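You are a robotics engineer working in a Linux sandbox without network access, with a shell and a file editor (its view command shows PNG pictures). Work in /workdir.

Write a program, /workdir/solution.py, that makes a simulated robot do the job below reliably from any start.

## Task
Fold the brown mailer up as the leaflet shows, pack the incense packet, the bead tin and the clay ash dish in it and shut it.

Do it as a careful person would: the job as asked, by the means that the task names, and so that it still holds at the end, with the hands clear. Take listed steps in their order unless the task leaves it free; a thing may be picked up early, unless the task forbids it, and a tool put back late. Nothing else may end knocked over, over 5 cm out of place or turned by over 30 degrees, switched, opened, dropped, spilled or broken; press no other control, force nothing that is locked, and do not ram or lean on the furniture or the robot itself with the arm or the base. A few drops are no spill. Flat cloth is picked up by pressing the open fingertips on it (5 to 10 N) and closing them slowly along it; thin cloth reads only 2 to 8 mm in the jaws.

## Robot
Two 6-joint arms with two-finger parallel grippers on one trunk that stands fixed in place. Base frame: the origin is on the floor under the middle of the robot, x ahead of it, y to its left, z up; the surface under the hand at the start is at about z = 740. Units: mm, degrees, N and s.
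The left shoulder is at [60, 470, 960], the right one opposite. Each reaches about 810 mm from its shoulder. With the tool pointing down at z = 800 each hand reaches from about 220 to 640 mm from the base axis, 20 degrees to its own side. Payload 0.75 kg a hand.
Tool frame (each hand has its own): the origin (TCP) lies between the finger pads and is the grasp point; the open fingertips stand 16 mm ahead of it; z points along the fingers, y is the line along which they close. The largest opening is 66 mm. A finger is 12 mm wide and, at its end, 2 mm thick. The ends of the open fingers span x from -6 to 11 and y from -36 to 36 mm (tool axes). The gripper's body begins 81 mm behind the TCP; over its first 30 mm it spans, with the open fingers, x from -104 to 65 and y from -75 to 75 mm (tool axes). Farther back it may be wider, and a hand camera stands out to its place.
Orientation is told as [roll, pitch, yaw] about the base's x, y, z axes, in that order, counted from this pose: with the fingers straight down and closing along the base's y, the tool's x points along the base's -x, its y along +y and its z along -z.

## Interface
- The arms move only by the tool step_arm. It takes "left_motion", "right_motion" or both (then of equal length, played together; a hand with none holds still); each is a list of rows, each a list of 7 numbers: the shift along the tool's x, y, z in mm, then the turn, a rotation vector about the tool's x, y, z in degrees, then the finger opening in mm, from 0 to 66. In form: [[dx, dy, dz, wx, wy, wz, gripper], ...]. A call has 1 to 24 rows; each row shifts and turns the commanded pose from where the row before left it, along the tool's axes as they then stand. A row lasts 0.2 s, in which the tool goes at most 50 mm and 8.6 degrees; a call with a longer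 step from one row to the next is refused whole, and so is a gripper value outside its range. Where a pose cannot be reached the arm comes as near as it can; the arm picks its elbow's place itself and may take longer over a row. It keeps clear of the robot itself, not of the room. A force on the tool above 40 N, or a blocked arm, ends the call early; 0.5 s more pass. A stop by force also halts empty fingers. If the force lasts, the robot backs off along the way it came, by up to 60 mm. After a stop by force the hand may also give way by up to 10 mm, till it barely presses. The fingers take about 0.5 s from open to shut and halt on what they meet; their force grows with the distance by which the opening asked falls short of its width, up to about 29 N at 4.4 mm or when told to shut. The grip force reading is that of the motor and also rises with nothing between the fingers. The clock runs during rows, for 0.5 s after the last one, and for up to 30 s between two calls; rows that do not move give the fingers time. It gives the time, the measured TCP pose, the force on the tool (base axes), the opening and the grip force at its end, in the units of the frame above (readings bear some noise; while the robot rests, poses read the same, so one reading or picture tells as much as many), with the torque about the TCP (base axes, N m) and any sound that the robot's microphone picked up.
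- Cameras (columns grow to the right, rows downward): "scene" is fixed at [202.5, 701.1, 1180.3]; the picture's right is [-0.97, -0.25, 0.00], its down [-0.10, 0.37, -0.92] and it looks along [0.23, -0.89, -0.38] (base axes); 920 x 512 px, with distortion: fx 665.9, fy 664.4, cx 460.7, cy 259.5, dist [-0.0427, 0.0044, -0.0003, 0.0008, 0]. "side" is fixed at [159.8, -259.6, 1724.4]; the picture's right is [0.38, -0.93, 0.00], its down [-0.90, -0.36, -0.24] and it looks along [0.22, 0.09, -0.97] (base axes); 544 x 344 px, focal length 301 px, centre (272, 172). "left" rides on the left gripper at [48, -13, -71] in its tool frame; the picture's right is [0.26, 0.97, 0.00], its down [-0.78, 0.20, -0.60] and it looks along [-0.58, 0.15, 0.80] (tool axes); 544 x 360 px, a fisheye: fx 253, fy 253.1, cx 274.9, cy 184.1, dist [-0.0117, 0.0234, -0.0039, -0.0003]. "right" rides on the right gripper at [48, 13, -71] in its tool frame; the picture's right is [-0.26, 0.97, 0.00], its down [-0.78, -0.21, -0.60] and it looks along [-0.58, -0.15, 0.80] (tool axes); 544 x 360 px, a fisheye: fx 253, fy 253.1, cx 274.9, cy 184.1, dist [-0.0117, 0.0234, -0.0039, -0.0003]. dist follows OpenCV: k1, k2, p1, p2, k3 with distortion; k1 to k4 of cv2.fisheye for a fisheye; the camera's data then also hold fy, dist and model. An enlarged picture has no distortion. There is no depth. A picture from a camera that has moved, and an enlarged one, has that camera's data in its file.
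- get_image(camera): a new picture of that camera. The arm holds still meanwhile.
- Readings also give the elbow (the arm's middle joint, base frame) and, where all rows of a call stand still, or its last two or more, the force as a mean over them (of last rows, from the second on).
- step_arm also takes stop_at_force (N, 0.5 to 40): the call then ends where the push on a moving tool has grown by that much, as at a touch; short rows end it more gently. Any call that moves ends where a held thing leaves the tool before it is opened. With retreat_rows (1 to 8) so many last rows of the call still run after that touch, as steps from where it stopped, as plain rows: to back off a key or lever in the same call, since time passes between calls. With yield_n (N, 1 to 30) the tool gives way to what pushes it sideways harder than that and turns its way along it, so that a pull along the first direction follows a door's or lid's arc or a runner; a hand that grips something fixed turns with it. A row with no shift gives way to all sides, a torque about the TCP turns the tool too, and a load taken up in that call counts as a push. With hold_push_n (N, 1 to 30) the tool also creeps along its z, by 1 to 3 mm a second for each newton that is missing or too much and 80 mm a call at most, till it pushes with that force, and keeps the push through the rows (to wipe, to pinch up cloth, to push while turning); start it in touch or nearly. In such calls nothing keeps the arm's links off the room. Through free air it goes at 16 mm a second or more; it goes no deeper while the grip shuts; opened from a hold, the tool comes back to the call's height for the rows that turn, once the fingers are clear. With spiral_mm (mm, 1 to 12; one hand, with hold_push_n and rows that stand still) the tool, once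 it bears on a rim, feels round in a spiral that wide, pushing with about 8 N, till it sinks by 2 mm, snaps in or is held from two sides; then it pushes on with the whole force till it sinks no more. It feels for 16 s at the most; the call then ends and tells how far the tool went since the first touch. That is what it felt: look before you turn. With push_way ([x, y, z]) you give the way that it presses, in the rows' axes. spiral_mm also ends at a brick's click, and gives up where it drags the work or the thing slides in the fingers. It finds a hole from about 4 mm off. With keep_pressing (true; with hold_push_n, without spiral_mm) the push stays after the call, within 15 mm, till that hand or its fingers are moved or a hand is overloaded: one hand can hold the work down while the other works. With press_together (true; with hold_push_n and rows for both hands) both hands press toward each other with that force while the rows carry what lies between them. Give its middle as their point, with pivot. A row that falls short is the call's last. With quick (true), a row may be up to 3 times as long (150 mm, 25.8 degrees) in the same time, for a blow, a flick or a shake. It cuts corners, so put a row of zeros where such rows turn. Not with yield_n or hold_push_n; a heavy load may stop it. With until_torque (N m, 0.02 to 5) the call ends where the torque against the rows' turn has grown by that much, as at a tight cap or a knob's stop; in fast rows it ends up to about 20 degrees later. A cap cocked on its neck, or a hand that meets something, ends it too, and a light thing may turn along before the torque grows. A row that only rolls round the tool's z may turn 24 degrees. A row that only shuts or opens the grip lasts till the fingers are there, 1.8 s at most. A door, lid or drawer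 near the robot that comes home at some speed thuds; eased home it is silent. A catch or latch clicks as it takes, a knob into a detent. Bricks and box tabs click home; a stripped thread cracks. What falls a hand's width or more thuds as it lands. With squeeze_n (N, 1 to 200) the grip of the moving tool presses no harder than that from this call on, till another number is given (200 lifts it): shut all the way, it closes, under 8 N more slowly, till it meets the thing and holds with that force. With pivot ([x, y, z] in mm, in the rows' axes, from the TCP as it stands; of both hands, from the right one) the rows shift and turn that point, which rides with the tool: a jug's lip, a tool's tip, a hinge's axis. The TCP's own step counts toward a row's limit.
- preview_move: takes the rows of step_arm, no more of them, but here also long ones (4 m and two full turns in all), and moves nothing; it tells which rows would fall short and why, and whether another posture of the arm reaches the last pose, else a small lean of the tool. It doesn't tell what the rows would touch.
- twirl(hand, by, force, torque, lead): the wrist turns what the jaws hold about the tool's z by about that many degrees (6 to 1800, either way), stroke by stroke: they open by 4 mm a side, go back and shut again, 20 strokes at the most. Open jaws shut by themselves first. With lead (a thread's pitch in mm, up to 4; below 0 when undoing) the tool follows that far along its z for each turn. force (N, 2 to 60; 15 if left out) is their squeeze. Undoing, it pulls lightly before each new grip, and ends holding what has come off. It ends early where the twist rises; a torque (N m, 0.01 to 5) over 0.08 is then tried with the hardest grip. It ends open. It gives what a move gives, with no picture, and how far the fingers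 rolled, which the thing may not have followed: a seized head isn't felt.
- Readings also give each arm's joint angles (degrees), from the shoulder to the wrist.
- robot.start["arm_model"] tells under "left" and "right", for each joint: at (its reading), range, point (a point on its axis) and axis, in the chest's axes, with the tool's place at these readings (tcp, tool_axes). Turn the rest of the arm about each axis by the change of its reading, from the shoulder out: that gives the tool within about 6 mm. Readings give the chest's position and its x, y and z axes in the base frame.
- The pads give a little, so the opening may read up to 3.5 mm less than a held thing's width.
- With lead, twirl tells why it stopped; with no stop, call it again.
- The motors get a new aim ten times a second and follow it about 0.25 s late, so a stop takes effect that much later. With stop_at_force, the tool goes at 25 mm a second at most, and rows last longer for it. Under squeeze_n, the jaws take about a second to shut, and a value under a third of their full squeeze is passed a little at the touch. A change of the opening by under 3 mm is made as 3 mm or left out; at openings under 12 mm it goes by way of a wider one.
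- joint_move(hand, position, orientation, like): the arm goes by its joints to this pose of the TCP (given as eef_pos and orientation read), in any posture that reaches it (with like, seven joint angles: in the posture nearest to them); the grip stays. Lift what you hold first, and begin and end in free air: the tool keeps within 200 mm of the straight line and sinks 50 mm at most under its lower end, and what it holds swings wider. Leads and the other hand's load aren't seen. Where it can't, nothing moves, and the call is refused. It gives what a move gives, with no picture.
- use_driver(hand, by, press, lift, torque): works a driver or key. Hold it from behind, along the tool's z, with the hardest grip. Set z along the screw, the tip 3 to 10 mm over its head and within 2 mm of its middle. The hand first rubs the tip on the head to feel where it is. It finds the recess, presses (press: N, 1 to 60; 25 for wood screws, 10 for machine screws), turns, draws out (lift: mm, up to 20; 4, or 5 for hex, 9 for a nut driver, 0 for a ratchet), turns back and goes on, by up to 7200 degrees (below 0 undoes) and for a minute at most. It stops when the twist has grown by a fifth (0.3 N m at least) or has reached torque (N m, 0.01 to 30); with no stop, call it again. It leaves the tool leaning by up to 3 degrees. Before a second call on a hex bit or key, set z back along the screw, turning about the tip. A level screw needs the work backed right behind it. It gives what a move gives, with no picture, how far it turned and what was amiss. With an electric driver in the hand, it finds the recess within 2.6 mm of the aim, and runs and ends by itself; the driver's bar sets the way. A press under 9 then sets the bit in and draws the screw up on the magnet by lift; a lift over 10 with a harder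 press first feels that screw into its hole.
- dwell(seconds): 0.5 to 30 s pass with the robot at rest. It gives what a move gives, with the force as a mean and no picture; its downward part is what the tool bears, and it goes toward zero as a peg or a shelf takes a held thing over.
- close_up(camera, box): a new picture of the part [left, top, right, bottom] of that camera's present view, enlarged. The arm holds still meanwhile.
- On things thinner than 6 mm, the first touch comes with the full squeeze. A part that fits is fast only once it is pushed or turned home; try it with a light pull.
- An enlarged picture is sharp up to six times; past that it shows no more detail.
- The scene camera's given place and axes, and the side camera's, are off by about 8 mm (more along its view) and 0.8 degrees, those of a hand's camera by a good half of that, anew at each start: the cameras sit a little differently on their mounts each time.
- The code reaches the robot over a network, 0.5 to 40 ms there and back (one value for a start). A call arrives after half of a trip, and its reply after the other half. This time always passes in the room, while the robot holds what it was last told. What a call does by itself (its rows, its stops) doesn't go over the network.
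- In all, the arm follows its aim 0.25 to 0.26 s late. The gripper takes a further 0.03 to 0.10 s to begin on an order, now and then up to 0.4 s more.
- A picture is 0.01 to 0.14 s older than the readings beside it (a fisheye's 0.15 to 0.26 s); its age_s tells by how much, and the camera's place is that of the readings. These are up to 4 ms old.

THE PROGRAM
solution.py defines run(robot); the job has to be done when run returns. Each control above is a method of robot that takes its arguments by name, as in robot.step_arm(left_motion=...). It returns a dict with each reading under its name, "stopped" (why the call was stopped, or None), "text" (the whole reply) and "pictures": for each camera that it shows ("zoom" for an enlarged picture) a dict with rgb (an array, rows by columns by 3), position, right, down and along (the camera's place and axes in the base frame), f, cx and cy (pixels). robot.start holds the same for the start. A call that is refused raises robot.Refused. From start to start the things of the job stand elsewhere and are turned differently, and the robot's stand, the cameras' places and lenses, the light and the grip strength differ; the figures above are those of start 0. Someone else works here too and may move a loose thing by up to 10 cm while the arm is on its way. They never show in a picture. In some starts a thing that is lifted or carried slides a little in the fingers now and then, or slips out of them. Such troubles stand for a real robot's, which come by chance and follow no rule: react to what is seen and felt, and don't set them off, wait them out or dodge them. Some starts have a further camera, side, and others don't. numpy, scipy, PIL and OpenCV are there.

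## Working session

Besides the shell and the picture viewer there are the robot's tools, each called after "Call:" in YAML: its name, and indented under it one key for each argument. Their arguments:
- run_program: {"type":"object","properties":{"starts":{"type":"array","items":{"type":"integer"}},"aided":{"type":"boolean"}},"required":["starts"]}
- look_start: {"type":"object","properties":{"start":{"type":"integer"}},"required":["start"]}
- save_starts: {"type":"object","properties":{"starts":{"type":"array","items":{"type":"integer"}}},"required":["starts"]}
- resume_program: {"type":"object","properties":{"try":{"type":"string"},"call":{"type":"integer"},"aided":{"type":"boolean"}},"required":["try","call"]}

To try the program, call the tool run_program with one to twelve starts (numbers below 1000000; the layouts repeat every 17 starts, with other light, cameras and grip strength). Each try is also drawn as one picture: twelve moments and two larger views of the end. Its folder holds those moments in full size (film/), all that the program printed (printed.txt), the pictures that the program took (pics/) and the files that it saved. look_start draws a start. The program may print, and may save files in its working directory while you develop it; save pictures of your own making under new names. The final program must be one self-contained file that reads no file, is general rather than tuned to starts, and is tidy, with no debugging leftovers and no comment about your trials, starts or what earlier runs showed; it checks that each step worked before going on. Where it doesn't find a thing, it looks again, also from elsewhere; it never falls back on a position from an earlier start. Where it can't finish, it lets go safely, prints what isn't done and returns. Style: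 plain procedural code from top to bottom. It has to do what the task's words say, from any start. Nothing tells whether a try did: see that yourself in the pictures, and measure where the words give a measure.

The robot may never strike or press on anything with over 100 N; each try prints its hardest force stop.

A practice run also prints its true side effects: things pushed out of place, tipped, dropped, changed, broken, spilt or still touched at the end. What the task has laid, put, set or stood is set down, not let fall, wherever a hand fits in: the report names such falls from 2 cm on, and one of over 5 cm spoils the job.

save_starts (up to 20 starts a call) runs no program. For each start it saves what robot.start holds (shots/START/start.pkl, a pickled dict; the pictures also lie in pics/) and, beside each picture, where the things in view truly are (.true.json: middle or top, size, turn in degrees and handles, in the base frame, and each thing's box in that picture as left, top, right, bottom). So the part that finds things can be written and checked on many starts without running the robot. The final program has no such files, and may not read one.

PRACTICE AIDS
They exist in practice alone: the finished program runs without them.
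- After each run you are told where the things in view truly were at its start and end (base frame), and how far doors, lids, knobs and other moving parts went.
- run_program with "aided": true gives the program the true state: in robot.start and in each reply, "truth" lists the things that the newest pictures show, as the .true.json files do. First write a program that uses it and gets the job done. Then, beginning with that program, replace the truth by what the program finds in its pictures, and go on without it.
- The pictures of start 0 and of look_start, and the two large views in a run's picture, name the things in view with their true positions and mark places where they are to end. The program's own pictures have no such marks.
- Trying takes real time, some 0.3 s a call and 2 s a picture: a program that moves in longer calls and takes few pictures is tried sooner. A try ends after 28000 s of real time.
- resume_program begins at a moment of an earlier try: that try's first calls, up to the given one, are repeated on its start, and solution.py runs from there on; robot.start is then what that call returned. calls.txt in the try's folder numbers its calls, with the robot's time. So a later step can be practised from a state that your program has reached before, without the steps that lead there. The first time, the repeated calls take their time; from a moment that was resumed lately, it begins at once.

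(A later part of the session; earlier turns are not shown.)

```bash
cd /workdir && ls && cat core.py
```

```text
__pycache__
a.png
b.png
blank_raw.png
box.py
calfit.pkl
clear.py
core.py
dev.py
fingcams.pkl
lib.py
m_scene.png
m_side.png
mont.py
old
pics
plot.py
runs
shots
solution.py
start0
stiff.py
t1.py
v.sh
vis.py
work.py
import re
from types import SimpleNamespace

import cv2
import numpy as np
from scipy.ndimage import gaussian_filter1d
from scipy.optimize import least_squares
from scipy.spatial.transform import Rotation

TABLE = 740.0
CARD = 2.9
TIP = np.array([2.8, 0, 16.0])
SIDE = {"left": -1, "right": 1}
OTHER = {"left": "right", "right": "left"}
X, Y, Z = np.eye(3)


class Failed(Exception):
    """A step of the job could not be done."""


# ---------------------------------------------------------------- geometry

def sin(degrees):
    return np.sin(np.radians(degrees))


def cos(degrees):
    return np.cos(np.radians(degrees))


def unit(v):
    return np.asarray(v, float) / np.linalg.norm(v)


def turn(axis, degrees=1.0):
    """Rotation matrix for a turn about an axis, or for a rotation vector in degrees."""
    return cv2.Rodrigues(np.asarray(axis, float) * np.radians(degrees))[0]


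def turn_vector(R):
    return Rotation.from_matrix(R).as_rotvec(degrees=True)


def axes(along, closing):
    """Tool axes with the fingers pointing one way and closing, as nearly as can be, another."""
    z = unit(along)
    y = unit(closing - z * np.dot(closing, z))
    return np.c_[np.cross(y, z), y, z]


# ---------------------------------------------------------------- the arms

def forward(hand, q):
    """TCP, tool axes and the places of the joints for six joint angles."""
    s = SIDE[hand]
    R, p = turn(s * Z, q[0]), np.array([60, -470.0 * s, 960])
    places = [p]
    for axis, angle, link in ((Y, q[1], [59.55, 0, 300]), (Y, q[2], [0, 0, 300]), (s * Z, q[3], [0, 0, 0]),
                              (Y, q[4], [0, 0, 0]), (s * Z, q[5], [0, 0, 199.75])):
        R = R @ turn(axis, angle)
        p = p + R @ link
        places.append(p)
    return p, R, places


def inverse(hand, p, R):
    """Joint angles for a pose of the TCP; None where it lies out of reach."""
    s = SIDE[hand]
    wrist = p - 199.75 * R[:, 2] - [60, -470.0 * s, 960]
    upper, crook = np.hypot(59.55, 300), np.degrees(np.arctan2(59.55, 300))
    c = (wrist @ wrist - upper ** 2 - 300 ** 2) / (600 * upper)
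    if abs(c) >= 1:
        return None
    bend = np.degrees(np.arccos(c))
    waist = np.degrees(np.arctan2(wrist[1], wrist[0]))
    shoulder = np.degrees(np.arctan2(np.hypot(*wrist[:2]), wrist[2])
                          - np.arctan2(300 * sin(bend), upper + 300 * cos(bend))) - crook
    W = (turn(Z, waist) @ turn(Y, shoulder + bend + crook)).T @ R
    roll, pitch, spin = np.degrees([np.arctan2(W[1, 2], W[0, 2]), np.arccos(np.clip(W[2, 2], -1, 1)),
                                    np.arctan2(W[2, 1], -W[2, 0])])
    return np.array([s * waist, shoulder, bend + crook, s * roll, pitch, s * spin])


def comfortable(q):
    return q is not None and -100 < q[1] < 66 and 28 < q[2] < 172 and abs(q[3]) < 130 and 18 < q[4] < 120 \
        and abs(q[5]) < 168


def weight_torques(hand, q):
    """Torques in N m that the arm's own weight puts on the shoulder and on the elbow."""
    _, R, places = forward(hand, q)
    shoulder, elbow, wrist = places[:3]
    out = turn(SIDE[hand] * Z, q[0])[:, 0] * 9.81 / 1000
    outer = 0.4 * (0.6 * elbow + 0.4 * wrist) + 0.25 * (0.15 * elbow + 0.85 * wrist) + 0.75 * (wrist + 95 * R[:, 2])
    return np.array([(outer - 1.4 * shoulder + 0.544 * (elbow - shoulder)) @ out, (outer - 1.4 * elbow) @ out])


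def reading_error(hand, q, fit):
    """How far the joints truly stand from their readings: a fixed part and the sag under weight."""
    error = fit[:6].copy()
    error[1:3] += fit[6:8] * weight_torques(hand, q)
    return error


def read_pose(reply, hand):
    R = Rotation.from_euler("xyz", reply[hand + "_orientation"], degrees=True).as_matrix() @ np.diag([-1.0, 1, -1])
    return np.array(reply[hand + "_eef_pos"], float), R


def read_joints(job, hand):
    q = inverse(hand, *read_pose(job.reply, hand))
    return np.delete(job.reply[hand + "_joint angles"], 2) if q is None else q


def true_joints(job, hand):
    q = read_joints(job, hand)
    return q + reading_error(hand, q, job.arm[hand].fit)


def tip_pose(job, hand):
    """Where the point midway between the fingertips truly is, with the tool's axes."""
    p, R, _ = forward(hand, true_joints(job, hand))
    return p + R @ TIP, R


def tip_joints(hand, tip, R):
    return inverse(hand, tip - R @ TIP, R)


def new_job(robot):
    job = SimpleNamespace(robot=robot, reply=robot.start, arm={}, views=[], origin=None, frame=None)
    for hand in SIDE:
        fit = np.zeros(14)
        fit[7] = -0.1
        job.arm[hand] = SimpleNamespace(fit=fit, sent=read_pose(robot.start, hand), grip=66.0, way=np.zeros(6),
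                                        bias=np.zeros(6), drift=np.zeros(6), push=NO_PUSH)
        job.arm[hand].aim = true_joints(job, hand)
        job.arm[hand].anchor = job.arm[hand].aim.copy()
    return job


NO_PUSH = np.zeros(3)
SOFTNESS = np.array([0.74, 0.2, 0.26, 1.1, 0.6, 4.0])
FRICTION = np.array([0.28, 0.65, 0.42, 0.12, 0.1, 0.28])


def lead(hand, q, way):
    """By how much the joints' commands must lead them against friction and weight."""
    ahead = FRICTION * way
    ahead[1:3] += np.array([-0.2, 0.2]) - np.array([0.12, 0.0]) * (weight_torques(hand, q) - 6)
    return ahead


def push_lead(hand, q, push):
    """By how much the soft joints' commands must lead them for the fingertips to push with a force."""
    if not np.any(push):
        return np.zeros(6)
    tips = np.array([p + R @ TIP for p, R, _ in (forward(hand, q + 0.01 * e) for e in np.eye(7, 6))])
    return SOFTNESS * ((tips[:6] - tips[6]) @ push) / np.radians(10)


def command_rows(arm, hand, path):
    """Rows of step_arm that take the true joints along a path of (joints, opening, push)."""
    rows = []
    for q, grip, push in path:
        moves = np.abs(q - arm.anchor) > 0.04
        arm.way = np.where(moves, np.sign(q - arm.anchor), arm.way)
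        arm.anchor = np.where(moves, q, arm.anchor)
        arm.drift = arm.drift * np.exp(-np.abs(q - arm.aim).max() / 15)
        p, R, _ = forward(hand, q - reading_error(hand, q, arm.fit) + lead(hand, q, arm.way)
                          + push_lead(hand, q, push) + arm.bias + arm.drift)
        p0, R0 = arm.sent
        shift, swing = R0.T @ (p - p0), turn_vector(R0.T @ R)
        share = min(1, 49.5 / (np.linalg.norm(shift) + 1e-9), 8.5 / (np.linalg.norm(swing) + 1e-9))
        rows.append([*map(float, shift * share), *map(float, swing * share), float(grip)])
        arm.sent = (p0 + R0 @ shift * share, R0 @ turn(swing * share))
        arm.aim, arm.grip, arm.push = q, grip, push
    return rows


def learn_lead(job, hand):
    """With the hand at rest in free air, take up what is left between its aim and its place."""
    arm, q = job.arm[hand], true_joints(job, hand)
    miss = np.clip(arm.aim - q, -1.5, 1.5)
    arm.bias += 0.15 * (miss + arm.drift)
    arm.drift = 0.85 * (miss + arm.drift)
    arm.aim, arm.anchor = q, q.copy()


def play(job, paths, **options):
    """Run joint paths of one or both hands together; gives the reason of a stop, or None."""
    count = max(map(len, paths.values()))
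    paths = {hand: path + path[-1:] * (count - len(path)) for hand, path in paths.items()}
    for first in range(0, count, 24):
        motions = {hand + "_motion": command_rows(job.arm[hand], hand, path[first:first + 24])
                   for hand, path in paths.items()}
        job.reply = job.robot.step_arm(**motions, **options)
        if job.reply["stopped"]:
            row = re.search(r"row (\d+)", job.reply["stopped"])
            job.rows_done = first + (int(row.group(1)) if row else 24)
            for hand in paths:
                arm = job.arm[hand]
                arm.sent, arm.aim = read_pose(job.reply, hand), true_joints(job, hand)
                arm.anchor, arm.push = arm.aim.copy(), NO_PUSH
            return job.reply["stopped"]
    return None


def aim_pose(job, hand):
    p, R, _ = forward(hand, job.arm[hand].aim)
    return p + R @ TIP, R


def line_path(job, hand, stations, step=25.0):
    """Joint path that takes the fingertips straight through stations of (tip, axes, opening[, push])."""
    (p0, R0), push0, path = aim_pose(job, hand), job.arm[hand].push, []
    for p, R, grip, *push in stations:
        swing, push = turn_vector(R0.T @ R), push[0] if push else NO_PUSH
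        count = int(max(np.linalg.norm(p - p0) / step, np.linalg.norm(swing) / min(6.0, step / 2.5),
                        np.linalg.norm(push - push0) / 5)) + 1
        for share in np.arange(1, count + 1) / count:
            q = tip_joints(hand, p0 + (p - p0) * share, R0 @ turn(swing * share))
            if q is None:
                raise Failed("the %s hand does not reach" % hand)
            path.append((q, grip, push0 + (push - push0) * share))
        p0, R0, push0 = p, R, push
    return path


def joint_path(job, hand, tip, R, grip):
    """Joint path for a long way through free air."""
    q0, q1 = job.arm[hand].aim, tip_joints(hand, tip, R)
    if q1 is None:
        raise Failed("the %s hand does not reach" % hand)
    for count in range(1, 90):
        way = np.linspace(q0, q1, count + 1)
        poses = [forward(hand, q) for q in way]
        if np.abs(q1 - q0).max() < 11 * count and all(
                np.linalg.norm(a[0] - b[0]) < 42 and np.linalg.norm(turn_vector(a[1].T @ b[1])) < 7.5
                for a, b in zip(poses, poses[1:])):
            break
    return [(q, grip, NO_PUSH) for q in way[1:]]


def arrive(job, hand, path):
    """End a path through free air exactly: stop a little short in every joint, then creep up by the readings."""
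    arm, (goal, grip, _) = job.arm[hand], path[-1]
    came = ([arm.aim] + [row[0] for row in path])[-2]
    way = np.where(np.abs(goal - came) > 0.5, np.sign(goal - came), np.sign(goal - arm.aim))
    short = goal - 0.5 * way
    play(job, {hand: path[:-1] + [(short - 0.3 * way, grip, NO_PUSH), (short, grip, NO_PUSH)]})
    for share in (0.75, 1, 1):
        learn_lead(job, hand)
        rest = np.maximum((goal - arm.aim) * way, 0)
        if rest.max() < 0.1:
            break
        play(job, {hand: [(arm.aim + share * rest * way, grip, NO_PUSH)]})
    learn_lead(job, hand)


# ---------------------------------------------------------------- pictures

def project(camera, points):
    """Pixels of points of the base frame."""
    d = np.asarray(points, float) - camera["position"]
    x, y, z = d @ camera["right"], d @ camera["down"], d @ camera["along"]
    k = camera.get("dist")
    if camera.get("model") == "fisheye":
        r = np.hypot(x, y) + 1e-9
        t = np.arctan2(r, z)
        t2 = np.minimum(t * t, 3)
        scale = t * (1 + t2 * (k[0] + t2 * (k[1] + t2 * (k[2] + t2 * k[3])))) / r
        u, v = x * scale, y * scale
    else:
        u, v = x / np.maximum(z, 1), y / np.maximum(z, 1)
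        if k is not None:
            r2 = np.minimum(u * u + v * v, 2)
            scale = 1 + r2 * (k[0] + r2 * (k[1] + r2 * k[4]))
            u, v = (u * scale + 2 * k[2] * u * v + k[3] * (r2 + 2 * u * u),
                    v * scale + k[2] * (r2 + 2 * v * v) + 2 * k[3] * u * v)
    return np.stack([camera["f"] * u + camera["cx"], camera.get("fy", camera["f"]) * v + camera["cy"]], -1)


def camera_axes(camera):
    return np.c_[camera["right"], camera["down"], camera["along"]]


def placed(camera, position, R):
    return {**camera, "position": position, "right": R[:, 0], "down": R[:, 1], "along": R[:, 2]}


def nudged(camera, change):
    """The camera shifted by three numbers in mm and turned by three in degrees."""
    return placed(camera, camera["position"] + change[:3], turn(change[3:]) @ camera_axes(camera))


def sample(image, pixels):
    """Values of a one-channel image between its pixels; zero outside it."""
    flat = pixels.reshape(-1, 2).astype(np.float32)
    grid = np.pad(flat, ((0, -len(flat) % 1024), (0, 0))).reshape(-1, 1024, 2)
    return cv2.remap(image, grid[..., 0], grid[..., 1], cv2.INTER_LINEAR).ravel()[:len(flat)].reshape(pixels.shape[:-1])


def camera_pose(view, fit):
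    """Where a hand's camera truly was, given the fit of that arm's joints and of the camera's mount."""
    p, R, _ = forward(view.hand, view.q + reading_error(view.hand, view.q, fit))
    return p + R @ (view.mount + fit[8:11]), R @ turn(fit[11:]) @ view.mount_axes


def hand_view(job, hand):
    """A new picture of a hand's camera, placed where the camera truly is."""
    picture = job.robot.get_image(camera=hand)["pictures"][hand]
    p, R = read_pose(job.reply, hand)
    view = SimpleNamespace(hand=hand, q=read_joints(job, hand), mount=R.T @ (picture["position"] - p),
                           mount_axes=R.T @ camera_axes(picture))
    view.camera = placed(picture, *camera_pose(view, job.arm[hand].fit))
    return view


# ---------------------------------------------------------------- the flat blank in pictures

OUTLINE = [[(0, -106), (5, -107), (9, -110.5), (11, -116.9), (90.5, -116.9), (90.5, -115.3), (114.6, -113.1),
            (139.5, -99.4), (139.5, -60), (135.3, -56.2)],
           [(139, -55.3), (157, -55.3), (157, -51.3), (223.4, -48.4), (223.4, -40)],
           [(223.4, -17), (223.4, 17)],
           [(223.4, 40), (223.4, 48.4), (157, 51.3), (157, 55.3), (139, 55.3)],
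           [(135.3, 56.2), (139.5, 60), (139.5, 99.4), (114.6, 113.1), (98, 114.6)],
           [(101.6, 125.4), (109.4, 130.7), (120.3, 142.6), (128.2, 152.3), (135.9, 163.2), (135.9, 195.3),
            (82.8, 214.1), (82.8, 221)],
           [(77.5, 223), (77.5, 256), (75.5, 265), (71, 272), (64, 276.4), (55.5, 277.8), (0, 277.8)]]
CREASES = [[(0, -54), (88, -54)], [(0, 54), (88, 54)], [(0, 117), (80, 117)], [(0, 220.5), (76, 220.5)],
           [(93.2, -14), (93.2, 14)], [(93.2, 42), (93.2, 50)], [(93.2, -50), (93.2, -42)], [(160, -48), (160, 48)],
           [(86.6, 19), (86.6, 37)], [(86.6, -37), (86.6, -19)], [(90, -112), (90, -60)], [(90, 60), (90, 112)],
           [(82, 124), (82, 210)]]


def blank_marks():
    """Points along the flat blank's rim and creases, with their outward normals and a flag for creases."""
    marks = []
    for crease, lines in enumerate((OUTLINE, CREASES)):
        for line in lines:
            for a, b in zip(np.array(line, float), line[1:]):
                count, (dx, dy) = int(round(np.linalg.norm(b - a) / 4)), unit(b - a)
                for k in range(count):
                    x, y = a + (b - a) * (k + 0.5) / count
                    marks += [[s * x, y, CARD, s * dy, -dx, 0, crease] for s in (1, -1)]
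    marks = np.array(marks)
    return marks[:, :3], marks[:, 3:6], marks[:, 6] > 0


def tones(camera):
    """A hue that is higher on wood than on card, the log brightness, and where either can be trusted."""
    log = np.log(cv2.GaussianBlur(camera["rgb"].astype(np.float32), (0, 0), 0.7) + 3)
    hue, light = 2.5 * log[..., 1] - log[..., 2] - 1.5 * log[..., 0], log[..., 1]
    good = ((log[..., 0] - log[..., 2] > 0.3) & (light > np.percentile(light, 80) - 1)).astype(np.uint8)
    good = cv2.morphologyEx(good, cv2.MORPH_CLOSE, np.ones((5, 5), np.uint8))
    return hue, light, cv2.erode(good, np.ones((5, 5), np.uint8), borderValue=0).astype(np.float32)


def match_blank(camera, origin, frame, doubt=1.0):
    """Move a camera till the flat blank's model fits its picture.

    Gives the moved camera, the information matrix of its pose and the share of the marks that were found.
    """
    hue, light, good = tones(camera)
    points, normals, crease = blank_marks()
    width = np.where(np.abs(points[:, 0]) == 160, 4.5, 2.4)
    points, normals = points @ frame.T + origin, normals @ frame.T
    points[~crease & (np.sum(normals * (camera["position"] - points), 1) > 0), 2] -= CARD

    def marks_seen(change):
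        moved = nudged(camera, change)
        at = project(moved, points)
        along = project(moved, points + np.cross(normals, Z)) - at
        along /= np.linalg.norm(along, axis=1)[:, None]
        across = np.c_[-along[:, 1], along[:, 0]]
        scale = np.sum(across * (project(moved, points + normals) - at), 1)
        return at, along, across * np.sign(scale)[:, None], np.abs(scale)

    smooth = cv2.GaussianBlur(hue * good, (0, 0), 3) / (cv2.GaussianBlur(good, (0, 0), 3) + 1e-3)
    slopes = [np.clip(cv2.Sobel(smooth, -1, *way) / 8, -0.01, 0.01) * good for way in ((1, 0), (0, 1))]
    across = marks_seen(np.zeros(6))[2][~crease]
    random, spread = np.random.default_rng(0), np.array([8, 8, 6, 3, 3, 3]) * doubt
    tried = random.normal(size=(400, 6)) * spread
    for shrink in (0.4, 0.25, 0.15, 0.1, 0.05):
        at = np.array([project(nudged(camera, change), points[~crease]) for change in tried])
        score = np.sum(sample(slopes[0], at) * across[:, 0] + sample(slopes[1], at) * across[:, 1], 1)
        best = tried[np.argsort(-score)[:12]]
        tried = np.r_[best, np.repeat(best, 14, 0) + random.normal(size=(168, 6)) * spread * shrink]
    change, offsets, index = best[0], np.arange(-30, 30.1, 0.5), np.arange(len(points))
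    prior = np.diag(1 / np.array([15, 15, 15, 6, 6, 6.0]) ** 2)
    for reach in (8, 6, 5, 4, 3, 2.5, 2.5):
        at, along, across, scale = marks_seen(change)
        grid = (at[:, None, None] + offsets[None, :, None, None] * across[:, None, None]
                + np.arange(-3, 4, 1.5)[None, None, :, None] * along[:, None, None])
        clear = cv2.erode((sample(good, grid).min(2) > 0.9).astype(np.uint8), np.ones((1, 13), np.uint8)) > 0
        answer = gaussian_filter1d(sample(hue, grid).mean(2), 3.5, order=1) / 0.005
        profile, sigmas = sample(light, grid).mean(2), np.round(np.clip(width * scale * 2, 2, 14))
        for sigma in np.unique(sigmas[crease]):
            these = crease & (sigmas == sigma)
            answer[these] = gaussian_filter1d(profile[these], sigma, order=2) * sigma ** 2 / 0.018
        distance, weight = nearest_peaks(np.where(clear & (np.abs(offsets) <= reach + 1), answer, 0), offsets, reach)
        slope = np.stack([np.sum((project(nudged(camera, change + e * 0.01), points) - at) * across, 1) * 100
                          for e in np.eye(6)], 1)
        step, information, trust = robust_step(slope, distance, weight, max(1.5, reach / 2.5), prior, change)
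        change = change + step
    return nudged(camera, change), information, trust.sum() / max(60, clear[index, 60].sum())


def nearest_peaks(answer, offsets, reach):
    """For each row of answers, the offset of a strong peak near the middle and a weight for it."""
    peaks = np.where((answer >= np.roll(answer, 1, 1)) & (answer >= np.roll(answer, -1, 1)), answer, 0)
    k = np.clip(np.argmax(np.minimum(peaks, 2) * np.exp(-0.5 * (offsets / reach) ** 2), 1), 1, len(offsets) - 2)
    a, b, c = (answer[np.arange(len(answer)), k + d] for d in (-1, 0, 1))
    fine = np.clip((c - a) / np.maximum(2 * (2 * b - a - c), 1e-6), -1, 1) * (offsets[1] - offsets[0])
    return offsets[k] + fine, np.clip((b - 0.3) / 0.5, 0, 1) * (a > 0) * (c > 0)


def robust_step(slope, distance, weight, scale, prior, so_far):
    """A Gauss-Newton step that gives little weight to what does not fit."""
    step = np.zeros(slope.shape[1])
    for _ in range(6):
        trust = weight / (1 + ((distance - slope @ step) / scale) ** 2) ** 2
        information = slope.T @ (slope * trust[:, None]) + prior
        step = np.linalg.solve(information, slope.T @ (trust * distance) - prior @ so_far)
    return step, information, trust


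# ---------------------------------------------------------------- calibration on the flat blank

FIT_DOUBT = np.array([1.5, 1.5, 1.5, 2.5, 1.5, 2.5, 0.05, 0.08, 4, 4, 4, 0.5, 0.5, 0.5])


def view_blank(job, hand, doubt):
    """Picture the flat blank and note where the camera stands against it."""
    view = hand_view(job, hand)
    camera, information, view.share = match_blank(view.camera, job.origin, job.frame, doubt)
    if view.share < 0.35:
        return False
    view.position = job.frame.T @ (camera["position"] - job.origin)
    view.axes = job.frame.T @ camera_axes(camera)
    spread = 4 * np.linalg.inv(information) + np.diag([0.4, 0.4, 0.4, 0.12, 0.12, 0.12]) ** 2
    view.whiten, view.lie = np.linalg.inv(np.linalg.cholesky(spread)), len(job.lies) - 1
    job.views.append(view)
    return True


def lie_frame(lie):
    return np.array([lie[0], lie[1], TABLE]), turn(Z, lie[2])


def calibrate(job):
    """Fit both arms' joint errors, their cameras' mounts and each lie of the blank to all views of it."""
    usual = np.zeros(14)
    usual[7] = -0.1

    def misses(x):
        fits, lies = {"left": x[:14], "right": x[14:28]}, x[28:].reshape(-1, 3)
        out = [(fit - usual) / FIT_DOUBT for fit in fits.values()] + [(lies - job.lies).ravel() / 30]
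        for view in job.views:
            (p, R), (origin, frame) = camera_pose(view, fits[view.hand]), lie_frame(lies[view.lie])
            miss = view.whiten @ np.r_[p - origin - frame @ view.position, turn_vector(R @ (frame @ view.axes).T)]
            out.append(miss / (1 + miss @ miss / 25) ** 0.35)
        return np.concatenate(out)

    x = least_squares(misses, np.r_[job.arm["left"].fit, job.arm["right"].fit, np.ravel(job.lies)],
                      ftol=1e-4, max_nfev=15).x
    for hand, fit in (("left", x[:14]), ("right", x[14:28])):
        arm = job.arm[hand]
        change = reading_error(hand, arm.aim, fit) - reading_error(hand, arm.aim, arm.fit)
        arm.fit, arm.aim, arm.anchor = fit, arm.aim + change, arm.anchor + change
    job.lies = list(x[28:].reshape(-1, 3))
    job.origin, job.frame = lie_frame(job.lies[-1])
    return misses(x)


def travel(job, hand, tip, R, grip=None, rest=0):
    """Swing a hand through free air to a pose."""
    path = joint_path(job, hand, tip, R, job.arm[hand].grip if grip is None else grip)
    stopped = play(job, {hand: path + path[-1:] * rest})
    if stopped:
        raise Failed("the %s hand met something on its way: %s" % (hand, stopped))
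    learn_lead(job, hand)


def leaning(hand, tilt, toward, spin):
    """Tool axes tilted inward (toward 0) or forward (toward 90), and spun inward about the upright."""
    s = SIDE[hand]
    return axes([sin(tilt) * sin(toward), s * sin(tilt) * cos(toward), -cos(tilt)], turn(Z, s * spin) @ Y)


def looking_at(hand, target, R, distance):
    """A fingertip place in reach from which the hand's camera looks at the target, or beside it."""
    s = SIDE[hand]
    tip = target + R @ (TIP - np.array([48, 13 * s, -71]) - distance * np.array([-0.58, -0.15 * s, 0.8]))
    tip[2] = max(tip[2], TABLE + 75)
    tip[0] = max(tip[0], 290)
    for _ in range(30):
        if comfortable(tip_joints(hand, tip, R)):
            return tip
        tip = tip + 15 * unit([330, -300 * s, TABLE + 130] - tip)
    return None


def park(job, *hands):
    paths = {hand: joint_path(job, hand, np.array([300, -330.0 * SIDE[hand], 980]), leaning(hand, 0, 0, 0),
                              job.arm[hand].grip) for hand in hands}
    play(job, paths)
    for hand in hands:
        learn_lead(job, hand)


CALIBRATION_VIEWS = [(10, 60, 20, 330), (35, 0, 40, 260), (40, -40, 90, 230), (10, 0, 100, 230), (25, 60, 60, 220),
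                     (15, 180, 10, 230), (30, -20, -30, 220), (15, -70, -70, 230)]


def survey(job, hand):
    """Look at the flat blank from several sides with one hand."""
    for number, (tilt, toward, spin, distance) in enumerate(CALIBRATION_VIEWS):
        R = leaning(hand, tilt, toward, spin)
        tip = looking_at(hand, job.origin + job.frame @ [0, 50, 0] - 30 * SIDE[hand] * Y, R, distance)
        if tip is not None:
            travel(job, hand, tip, R, 66, rest=2)
            if view_blank(job, hand, 1.0 if number < 3 else 0.5) and number in (0, 2):
                calibrate(job)
    park(job, hand)
```

```bash
cd /workdir && cat box.py work.py
```

```text
from core import *

# ---------------------------------------------------------------- the mailer

def mirrored(half):
    return half + [(-x, y) for x, y in half[::-1] if x]


def mailer_panels():
    """Each panel's parent, a point on its crease, the way it lies from there, and its outline on the flat blank."""
    panels = {"base": (None, (0, 0), (0, 0), mirrored([(93.2, -54), (93.2, 54)])),
              "front": ("base", (0, -54), (0, -1), mirrored([(0, -106), (8, -109), (11, -117), (90, -117), (90, -54)])),
              "back": ("base", (0, 54), (0, 1), mirrored([(90, 54), (90, 117)])),
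              "lid": ("back", (0, 117), (0, 1), mirrored([(82, 117), (82, 222)])),
              "flap": ("lid", (0, 222), (0, 1), mirrored([(77.5, 222), (77.5, 256), (75.5, 265), (71, 272),
                                                          (64, 276.4), (55.5, 277.8)]))}
    ear = [(90, 56.2), (135.3, 56.2), (139.5, 60), (139.5, 99.4), (114.6, 113.1), (90, 115.3)]
    for hand, s in SIDE.items():
        for name, parent, x, outline in (
                ("front ear", "front", 90, [(x, -y) for x, y in ear[::-1]]), ("back ear", "back", 90, ear),
                ("outer", "base", 93.2, [(93.2, -55.3), (156.2, -55.3), (156.2, 55.3), (93.2, 55.3)]),
                ("top", hand + " outer", 156.2, [(156.2, -51.3), (163.2, -51.3), (163.2, 51.3), (156.2, 51.3)]),
                ("inner", hand + " top", 163.2, [(163.2, -51.3), (223.4, -48.4), (223.4, 48.4), (163.2, 51.3)]),
                ("wing", "lid", 82, [(82, 120), (101.6, 125.4), (109.4, 130.7), (135.9, 163.2), (135.9, 195.3),
                                     (82, 214.3)])):
            panels[hand + " " + name] = (parent, (s * x, 0), (s, 0), [(s * x, y) for x, y in outline[::s]])
    return panels


PANELS = mailer_panels()


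def panel_poses(angles):
    """For each panel the turn and shift that take its mid-plane from the flat blank into the mailer's frame."""
    poses = {"base": (np.eye(3), CARD / 2 * Z)}
    for name, (parent, point, out, _) in PANELS.items():
        if parent:
            (R, p), point, fold = poses[parent], np.r_[point, 0.0], turn([out[1], -out[0], 0], angles.get(name, 0))
            poses[name] = (R @ fold, p + R @ (point - fold @ point))
    return poses
from box import *

# ---------------------------------------------------------------- working in the mailer's frame

def placed_station(job, p, R, grip, push=NO_PUSH):
    return job.origin + job.frame @ np.asarray(p, float), job.frame @ R, grip, job.frame @ np.asarray(push, float)


def box_path(job, hand, stations, step=25.0):
    return line_path(job, hand, [placed_station(job, *station) for station in stations], step)


def move(job, hand, stations, step=25.0, rest=0, **options):
    """Take the fingertips through stations of (tip, axes, opening[, push]) in the mailer's frame."""
    path = box_path(job, hand, stations, step)
    path += path[-1:] * rest
    stopped = play(job, {hand: path}, **options)
    while stopped and "left the tool" in stopped and job.rows_done < len(path):
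        path = path[job.rows_done:]
        stopped = play(job, {hand: path}, **options)
    if stopped and "left the tool" not in stopped:
        raise Failed("the %s hand was stopped: %s" % (hand, stopped))


def approach(job, hand, p, R, grip, away):
    """Swing a hand to a place some way off a pose, then bring it there straight and exactly."""
    travel(job, hand, *placed_station(job, np.add(p, away), R, grip)[:3])
    arrive(job, hand, box_path(job, hand, [(p, R, grip)]))


def box_pose(job, hand):
    """The aim of a hand's fingertips, in the mailer's frame."""
    p, R = aim_pose(job, hand)
    return job.frame.T @ (p - job.origin), job.frame.T @ R


def leave(job, hand, *shifts):
    """Take a hand straight away by some shifts in the mailer's frame."""
    p, R = box_pose(job, hand)
    move(job, hand, [(q, R, job.arm[hand].grip) for q in p + np.cumsum(shifts, 0)])


def tool(along, closing, camera=-Y):
    """Tool axes, of the two that point and close alike, with the hand's camera more to the given side."""
    R = axes(along, closing)
    return R if R[:, 0] @ camera > 0 else axes(along, -np.asarray(closing))


def inward(hand, tilt, swing=0.0):
    """The way the fingers point when the hand leans out to its own side, swung about the upright toward the lid."""
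    return -np.array([SIDE[hand] * sin(tilt) * cos(swing), sin(tilt) * sin(swing), cos(tilt)])


def hold_down(job, hand, x, y, R, force=20, grip=0):
    """Press the fingertips on flat card, so that the mailer stays where it is."""
    p = np.array([SIDE[hand] * x, y, CARD + np.abs(R[2]) @ [5, 2, 0]])
    approach(job, hand, p + 5 * Z, R, grip, 60 * Z - 30 * R[:, 2])
    move(job, hand, [(p, R, grip), (p, R, grip, -force * Z)], step=6)


def let_go(job, hand):
    (p, R), grip = box_pose(job, hand), job.arm[hand].grip
    move(job, hand, [(p, R, grip), (p + 8 * Z, R, grip)], step=6)
    leave(job, hand, 40 * Z - 50 * R[:, 2])


def drag(job, lie):
    """Slide the flat blank to a new lie with a hand pressed on each outer wall."""
    start, paths = job.lies[-1], {hand: [] for hand in SIDE}
    count = int(max(np.linalg.norm((lie - start)[:2]) / 10, abs(lie[2] - start[2]) / 4)) + 2
    for hand in SIDE:
        hold_down(job, hand, 125, 0, tool(inward(hand, 35), X), force=7)
    for hand in SIDE:
        (p, R), stations = box_pose(job, hand), []
        for share in np.linspace(0, 1, count):
            origin, frame = lie_frame(start + (lie - start) * share)
            stations.append([origin + frame @ p, job.frame @ R, 0])
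        for a, b in zip(stations, stations[1:]):
            paths[hand].append((tip_joints(hand, *b[:2]), 0, 3.5 * unit(b[0] - a[0] + 1e-6) - 7 * Z))
    play(job, paths)
    job.lies.append(lie)
    job.origin, job.frame = lie_frame(lie)
    for hand in SIDE:
        let_go(job, hand)


def pry(job, hand, pivot, out, length, angle):
    """Tip up a flap that lies flat: one fingertip presses at its crease while the other grips its far edge."""
    grip, pivot, press = min(66.0, length + 5), np.array([*pivot, CARD]), -26 * Z
    flat = -np.degrees((CARD - 0.5) / grip)

    def pose(angle, width):
        across = out * cos(angle) + Z * sin(angle)
        return pivot + across * width / 2, tool(out * sin(angle) - Z * cos(angle), across, -Y - 0.1 * SIDE[hand] * X)

    p, R = pose(flat, grip)
    approach(job, hand, p + 6 * Z, R, grip, 50 * Z)
    job.probe('hover')
    move(job, hand, [(p, R, grip), (p, R, grip, press)], step=5)
    job.probe('press')
    move(job, hand, [(*pose(flat, length), length - 15, press)], rest=5, squeeze_n=10)
    width = job.reply[hand + "_opening"]
    job.probe('shut')
    caught = abs(width - length) < 9 and job.reply[hand + "_grip_force"] > 4
    if not caught:
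        angle = flat
    move(job, hand, [(*pose(a, width), length - 15, press) for a in np.linspace(flat, angle, 7)[1:]], step=10)
    job.probe('up')
    width = job.reply[hand + "_opening"]
    caught = caught and width > length - 10
    grip = min(66.0, width + 5)
    p, R = pose(angle, grip)
    move(job, hand, [(*pose(angle, width), grip, press), (p, R, grip, press / 3), (p + 3 * Z, R, grip)], step=10,
         rest=1, squeeze_n=200)
    leave(job, hand, 15 * Z - 20 * R[:, 2])
    return caught


def between(keys, value):
    """The row of a table that belongs to a value of its first column, read between the rows."""
    keys = np.array(keys, float)
    return [np.interp(value, keys[:, 0], column) for column in keys.T[1:]]


def finger_at(point, R, facing, grip=66):
    """The pose in which the tip of one open finger is at a point, with its inner face turned a given way."""
    return point + grip / 2 * R[:, 1] * np.sign(R[:, 1] @ facing), R, grip


def swing(job, hand, pose, first, last, step=12):
    move(job, hand, [pose(a) for a in np.linspace(first, last, int(abs(last - first) / 6) + 2)], step=step)


def behind_back_wall(angle):
    """The left hand's pose with one open finger behind the back wall, as that stands at an angle."""
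    tilt, swung, roll = between([(18, 65, 0, 12), (50, 71, 5, 45), (70, 71, 16, 66), (90, 69, 27, 84),
                                 (110, 64, 40, 104), (144, 55, 55, 123)], angle)
    facing = turn(X, roll) @ Z
    touch = np.array([-74, 54, CARD / 2]) + turn(X, angle) @ [0, 50, -CARD / 2]
    return finger_at(touch, tool(inward("left", tilt, swung), facing, -Y - Z), facing)


def behind_front_wall(angle, lift=0.0, x=-40):
    """The left hand's pose with one open finger carrying the front wall, the base tipped up by lift."""
    lean = angle + lift
    way = np.array([0, -cos(lean), sin(lean)])
    crease = np.array([x, 54 - 108 * cos(lift), CARD / 2 + 108 * sin(lift)]) + CARD / 2 * np.cross(X, way)
    if lean < 90:
        touch = crease + 63 * way - np.interp(lean, [15, 50, 90], [12, 25, 15 + lift / 4]) * Z
    else:
        touch = crease + (48 - lift / 4) * way
    return finger_at(touch, tool(inward("left", lift / 4), Y, X), Y)


def on_back_ear(angle, grip=0):
    """The left hand's pose with the flat back ear between its fingers, as the back wall stands at an angle."""
    up = turn(X, angle) @ Y
    return np.array([-106, 54, CARD / 2]) + 32 * up, tool(X * sin(45) - up * cos(45), np.cross(X, up), -X), grip


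def crease(job, hand, pose, push, seconds=8):
    """Keep a flap pressed over for a while, so that its crease takes the bend."""
    move(job, hand, [(*pose, push)], step=10)
    job.robot.dwell(seconds=seconds)


def hold_outer_wall(job, hand, lift=0):
    """Press an outer wall on the table with two fingertips, first rocking it down if it is tipped up."""
    R, s = tool(inward(hand, 40), Y, SIDE[hand] * X), SIDE[hand]

    def pose(angle):
        return np.array([142 * s, 87 - 95 * cos(angle), CARD + 3 + 95 * sin(angle)]), R, 66

    travel(job, hand, *placed_station(job, *pose(max(lift + 15, 35)))[:3])
    swing(job, hand, pose, max(lift + 15, 35), 3)
    move(job, hand, [pose(0), (*pose(0), -24 * Z)], step=6)


def loosen_walls(job):
    """Pry up the front wall, and by it tip up the base, so that the back wall comes off the table too."""
    def pose(lift):
        return behind_front_wall(np.interp(lift, [0, 12, 70], [18, 32, 40]), lift)

    hold_outer_wall(job, "left")
    pry(job, "right", (165, 0), X, 58.4, 38)
    hold_down(job, "right", 72, 100, axes(inward("right", 35, 15), turn(Z, 200) @ X))
    let_go(job, "left")
    pry(job, "left", (-165, 0), -X, 58.4, 38)
    pry(job, "left", (-40, -58.5), -Y, 58.5, 50)
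    p, R, grip = pose(0)
    approach(job, "left", p - 8 * Y, R, grip, 50 * Z)
    swing(job, "left", pose, 0, 77)
    job.robot.dwell(seconds=4)
    swing(job, "left", pose, 77, 36)
    leave(job, "left", [-30, -10, 60])
    let_go(job, "right")
    hold_outer_wall(job, "right", lift=40)


def raise_front_wall(job, angle):
    p, R, grip = behind_front_wall(angle)
    approach(job, "left", p - 8 * Y, R, grip, 50 * Z)
    swing(job, "left", behind_front_wall, angle, 138)
    crease(job, "left", behind_front_wall(140), 13 * np.array([0, sin(25), -cos(25)]))
    swing(job, "left", behind_front_wall, 134, 70)
    leave(job, "left", [-20, 0, 70])


def lift_back_wall(job):
    p, R, grip = on_back_ear(50, 50)
    approach(job, "left", p, R, grip, -60 * R[:, 2])
    move(job, "left", [(p, R, 0)], rest=4)
    swing(job, "left", on_back_ear, 50, 104)
    job.robot.dwell(seconds=4)
    swing(job, "left", on_back_ear, 104, 60)
    p, R, grip = on_back_ear(60, 30)
    move(job, "left", [(p, R, grip), (p, R, grip), (p - 50 * R[:, 2], R, grip)])


def raise_back_wall(job, angle):
    p, R, grip = behind_back_wall(angle - 18)
    approach(job, "left", p - 75 * X, R, grip, 20 * Z)
    move(job, "left", [(p, R, grip)], step=12)
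    swing(job, "left", behind_back_wall, angle - 18, 138)
    crease(job, "left", behind_back_wall(140), 11 * np.array([0, -sin(20), -cos(20)]))
    swing(job, "left", behind_back_wall, 134, 66)
    leave(job, "left", [-90, 10, 20])


def behind_ear(hand, wall, wall_angle, angle):
    """A pose with one fingertip low on an ear's outer face; a push higher up would bend the wall instead."""
    name, s, end = "%s %s ear" % (hand, wall), SIDE[hand], 1 if wall == "back" else -1
    R, p = panel_poses({wall: wall_angle, name: angle})[name]
    tilt, swung, grip = between({"back": [(10, 50, 22, 40), (60, 50, 10, 22), (90, 50, -2, 20), (125, 50, -12, 0)],
                                 "front": [(10, 48, -14, 40), (60, 48, -8, 22), (90, 48, -5, 20), (125, 48, 0, 0)]}[wall],
                                angle)
    along = inward(hand, tilt, swung)
    hand_axes = tool(along, np.cross(along, Z), -Z)
    off = CARD / 2 + abs(R[:, 2] @ hand_axes[:, 0]) * 5.5
    return finger_at(p + R @ [130 * s, 68 * end, -off], hand_axes, -end * Y, grip)


def fold_ear(job, hand, wall, wall_angle, reach=148):
    """Sweep an ear inward, well past its place."""
    s = SIDE[hand]

    def pose(angle):
        return behind_ear(hand, wall, wall_angle, angle)

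    p, R, grip = pose(-24)
    approach(job, hand, p, R, grip, 50 * s * X + 20 * Z)
    swing(job, hand, pose, -24, 40)
    job.probe(wall)
    swing(job, hand, pose, 40, reach)
    crease(job, hand, pose(reach), -1.0 * s * X)
    job.probe(wall)
    swing(job, hand, pose, reach, 125)
    leave(job, hand, 25 * s * X + 3 * Z, 55 * s * X + 25 * Z)


def hold_ears(job, hand):
    """Press on the top edges of a pair of ears and draw them together, which sets both walls upright."""
    R, s = tool(inward(hand, 50), Y, -Z), SIDE[hand]
    approach(job, hand, np.array([82 * s, 0, 72]), R, 66, 50 * s * X + 30 * Z)
    move(job, hand, [([82 * s, 0, 63], R, 66, -3 * Z)] + [([82 * s, 0, 52 + grip / 6], R, grip, -5 * Z)
                                                          for grip in (60, 54, 48, 42, 36)]
         + [([82 * s, 0, 57], R, 36, -10 * Z)], step=6)


def hold_floor(job, hand):
    """Press the mailer's floor down with one open finger, the hand astride the side wall on its own side."""
    R = tool(inward(hand, -3), X, Y)
    p, _, grip = finger_at(np.array([SIDE[hand] * 58, -18, CARD]), R, SIDE[hand] * X)
    approach(job, hand, p + 5 * Z, R, grip, 80 * Z)
    move(job, hand, [(p, R, grip), (p, R, grip, -18 * Z)], step=6)


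def on_inner_wall(hand, outer, top, inner, reach):
    """A point on the outer face of an inner wall, some way from its crease."""
    R, p = panel_poses({hand + " outer": outer, hand + " top": top, hand + " inner": inner})[hand + " inner"]
    return p + R @ [SIDE[hand] * (163.2 + reach), -14, -CARD / 2]


def raise_side(job, hand):
    """Slip a finger under the tipped-up inner wall, and by it raise the outer wall and bend its top over."""
    s, R = SIDE[hand], tool(inward(hand, 55), X, -Y)
    start = np.array([240 * s, -14, 4.5])
    approach(job, hand, *finger_at(start, R, Z), 50 * Z)
    folds = [(outer, 3) for outer in range(5, 95, 8)] + [(91, top) for top in range(12, 60, 10)]
    stations = [finger_at(on_inner_wall(hand, outer, top, 14, 40), R, Z) for outer, top in folds]
    move(job, hand, [finger_at(start - 30 * s * X, R, Z)] + stations[:6], step=14)
    job.probe("half")
    move(job, hand, stations[6:], step=14)
    job.probe("raised")
    job.robot.dwell(seconds=3)
    move(job, hand, stations[:5:-1])
    leave(job, hand, 50 * s * X + 30 * Z)


def roll_side(job, hand):
    """Sweep the inner wall over the ears with one finger, the other coming down outside, and pinch it home."""
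    s = SIDE[hand]

    def pose(point, grip, tilt=12):
        return finger_at(point, tool(inward(hand, tilt), X, Y), s * X, grip)

    def astride(inner, tilt):
        point = on_inner_wall(hand, 90, 90, inner, 38)
        return pose(point, (96 - s * point[0]) / cos(tilt), tilt)

    approach(job, hand, *pose(np.array([195 * s, -14, 92]), 58), 40 * Z)
    job.probe("sprung")
    move(job, hand, [pose(on_inner_wall(hand, 90, top, 10, 36) + 4 * s * X, 58) for top in range(10, 45, 10)], step=14)
    job.probe("over")
    move(job, hand, [pose(on_inner_wall(hand, 90, top, 10, 38), 58) for top in range(50, 85, 10)], step=10)
    job.probe("level")
    move(job, hand, [astride(20, 12), astride(33, 10), astride(45, 8)], step=8)
    job.probe("down")
    move(job, hand, [astride(60, 4), astride(75, 0)], step=8)
    job.probe("nearly")
    p, R = np.array([89.9 * s, -14, 24]), tool(-Z, X, Y)
    move(job, hand, [(p, R, 0)], rest=5)
    job.probe("shut")
    move(job, hand, [(p, R, 30), (p, R, 30), (p + 70 * Z, R, 30)])
```

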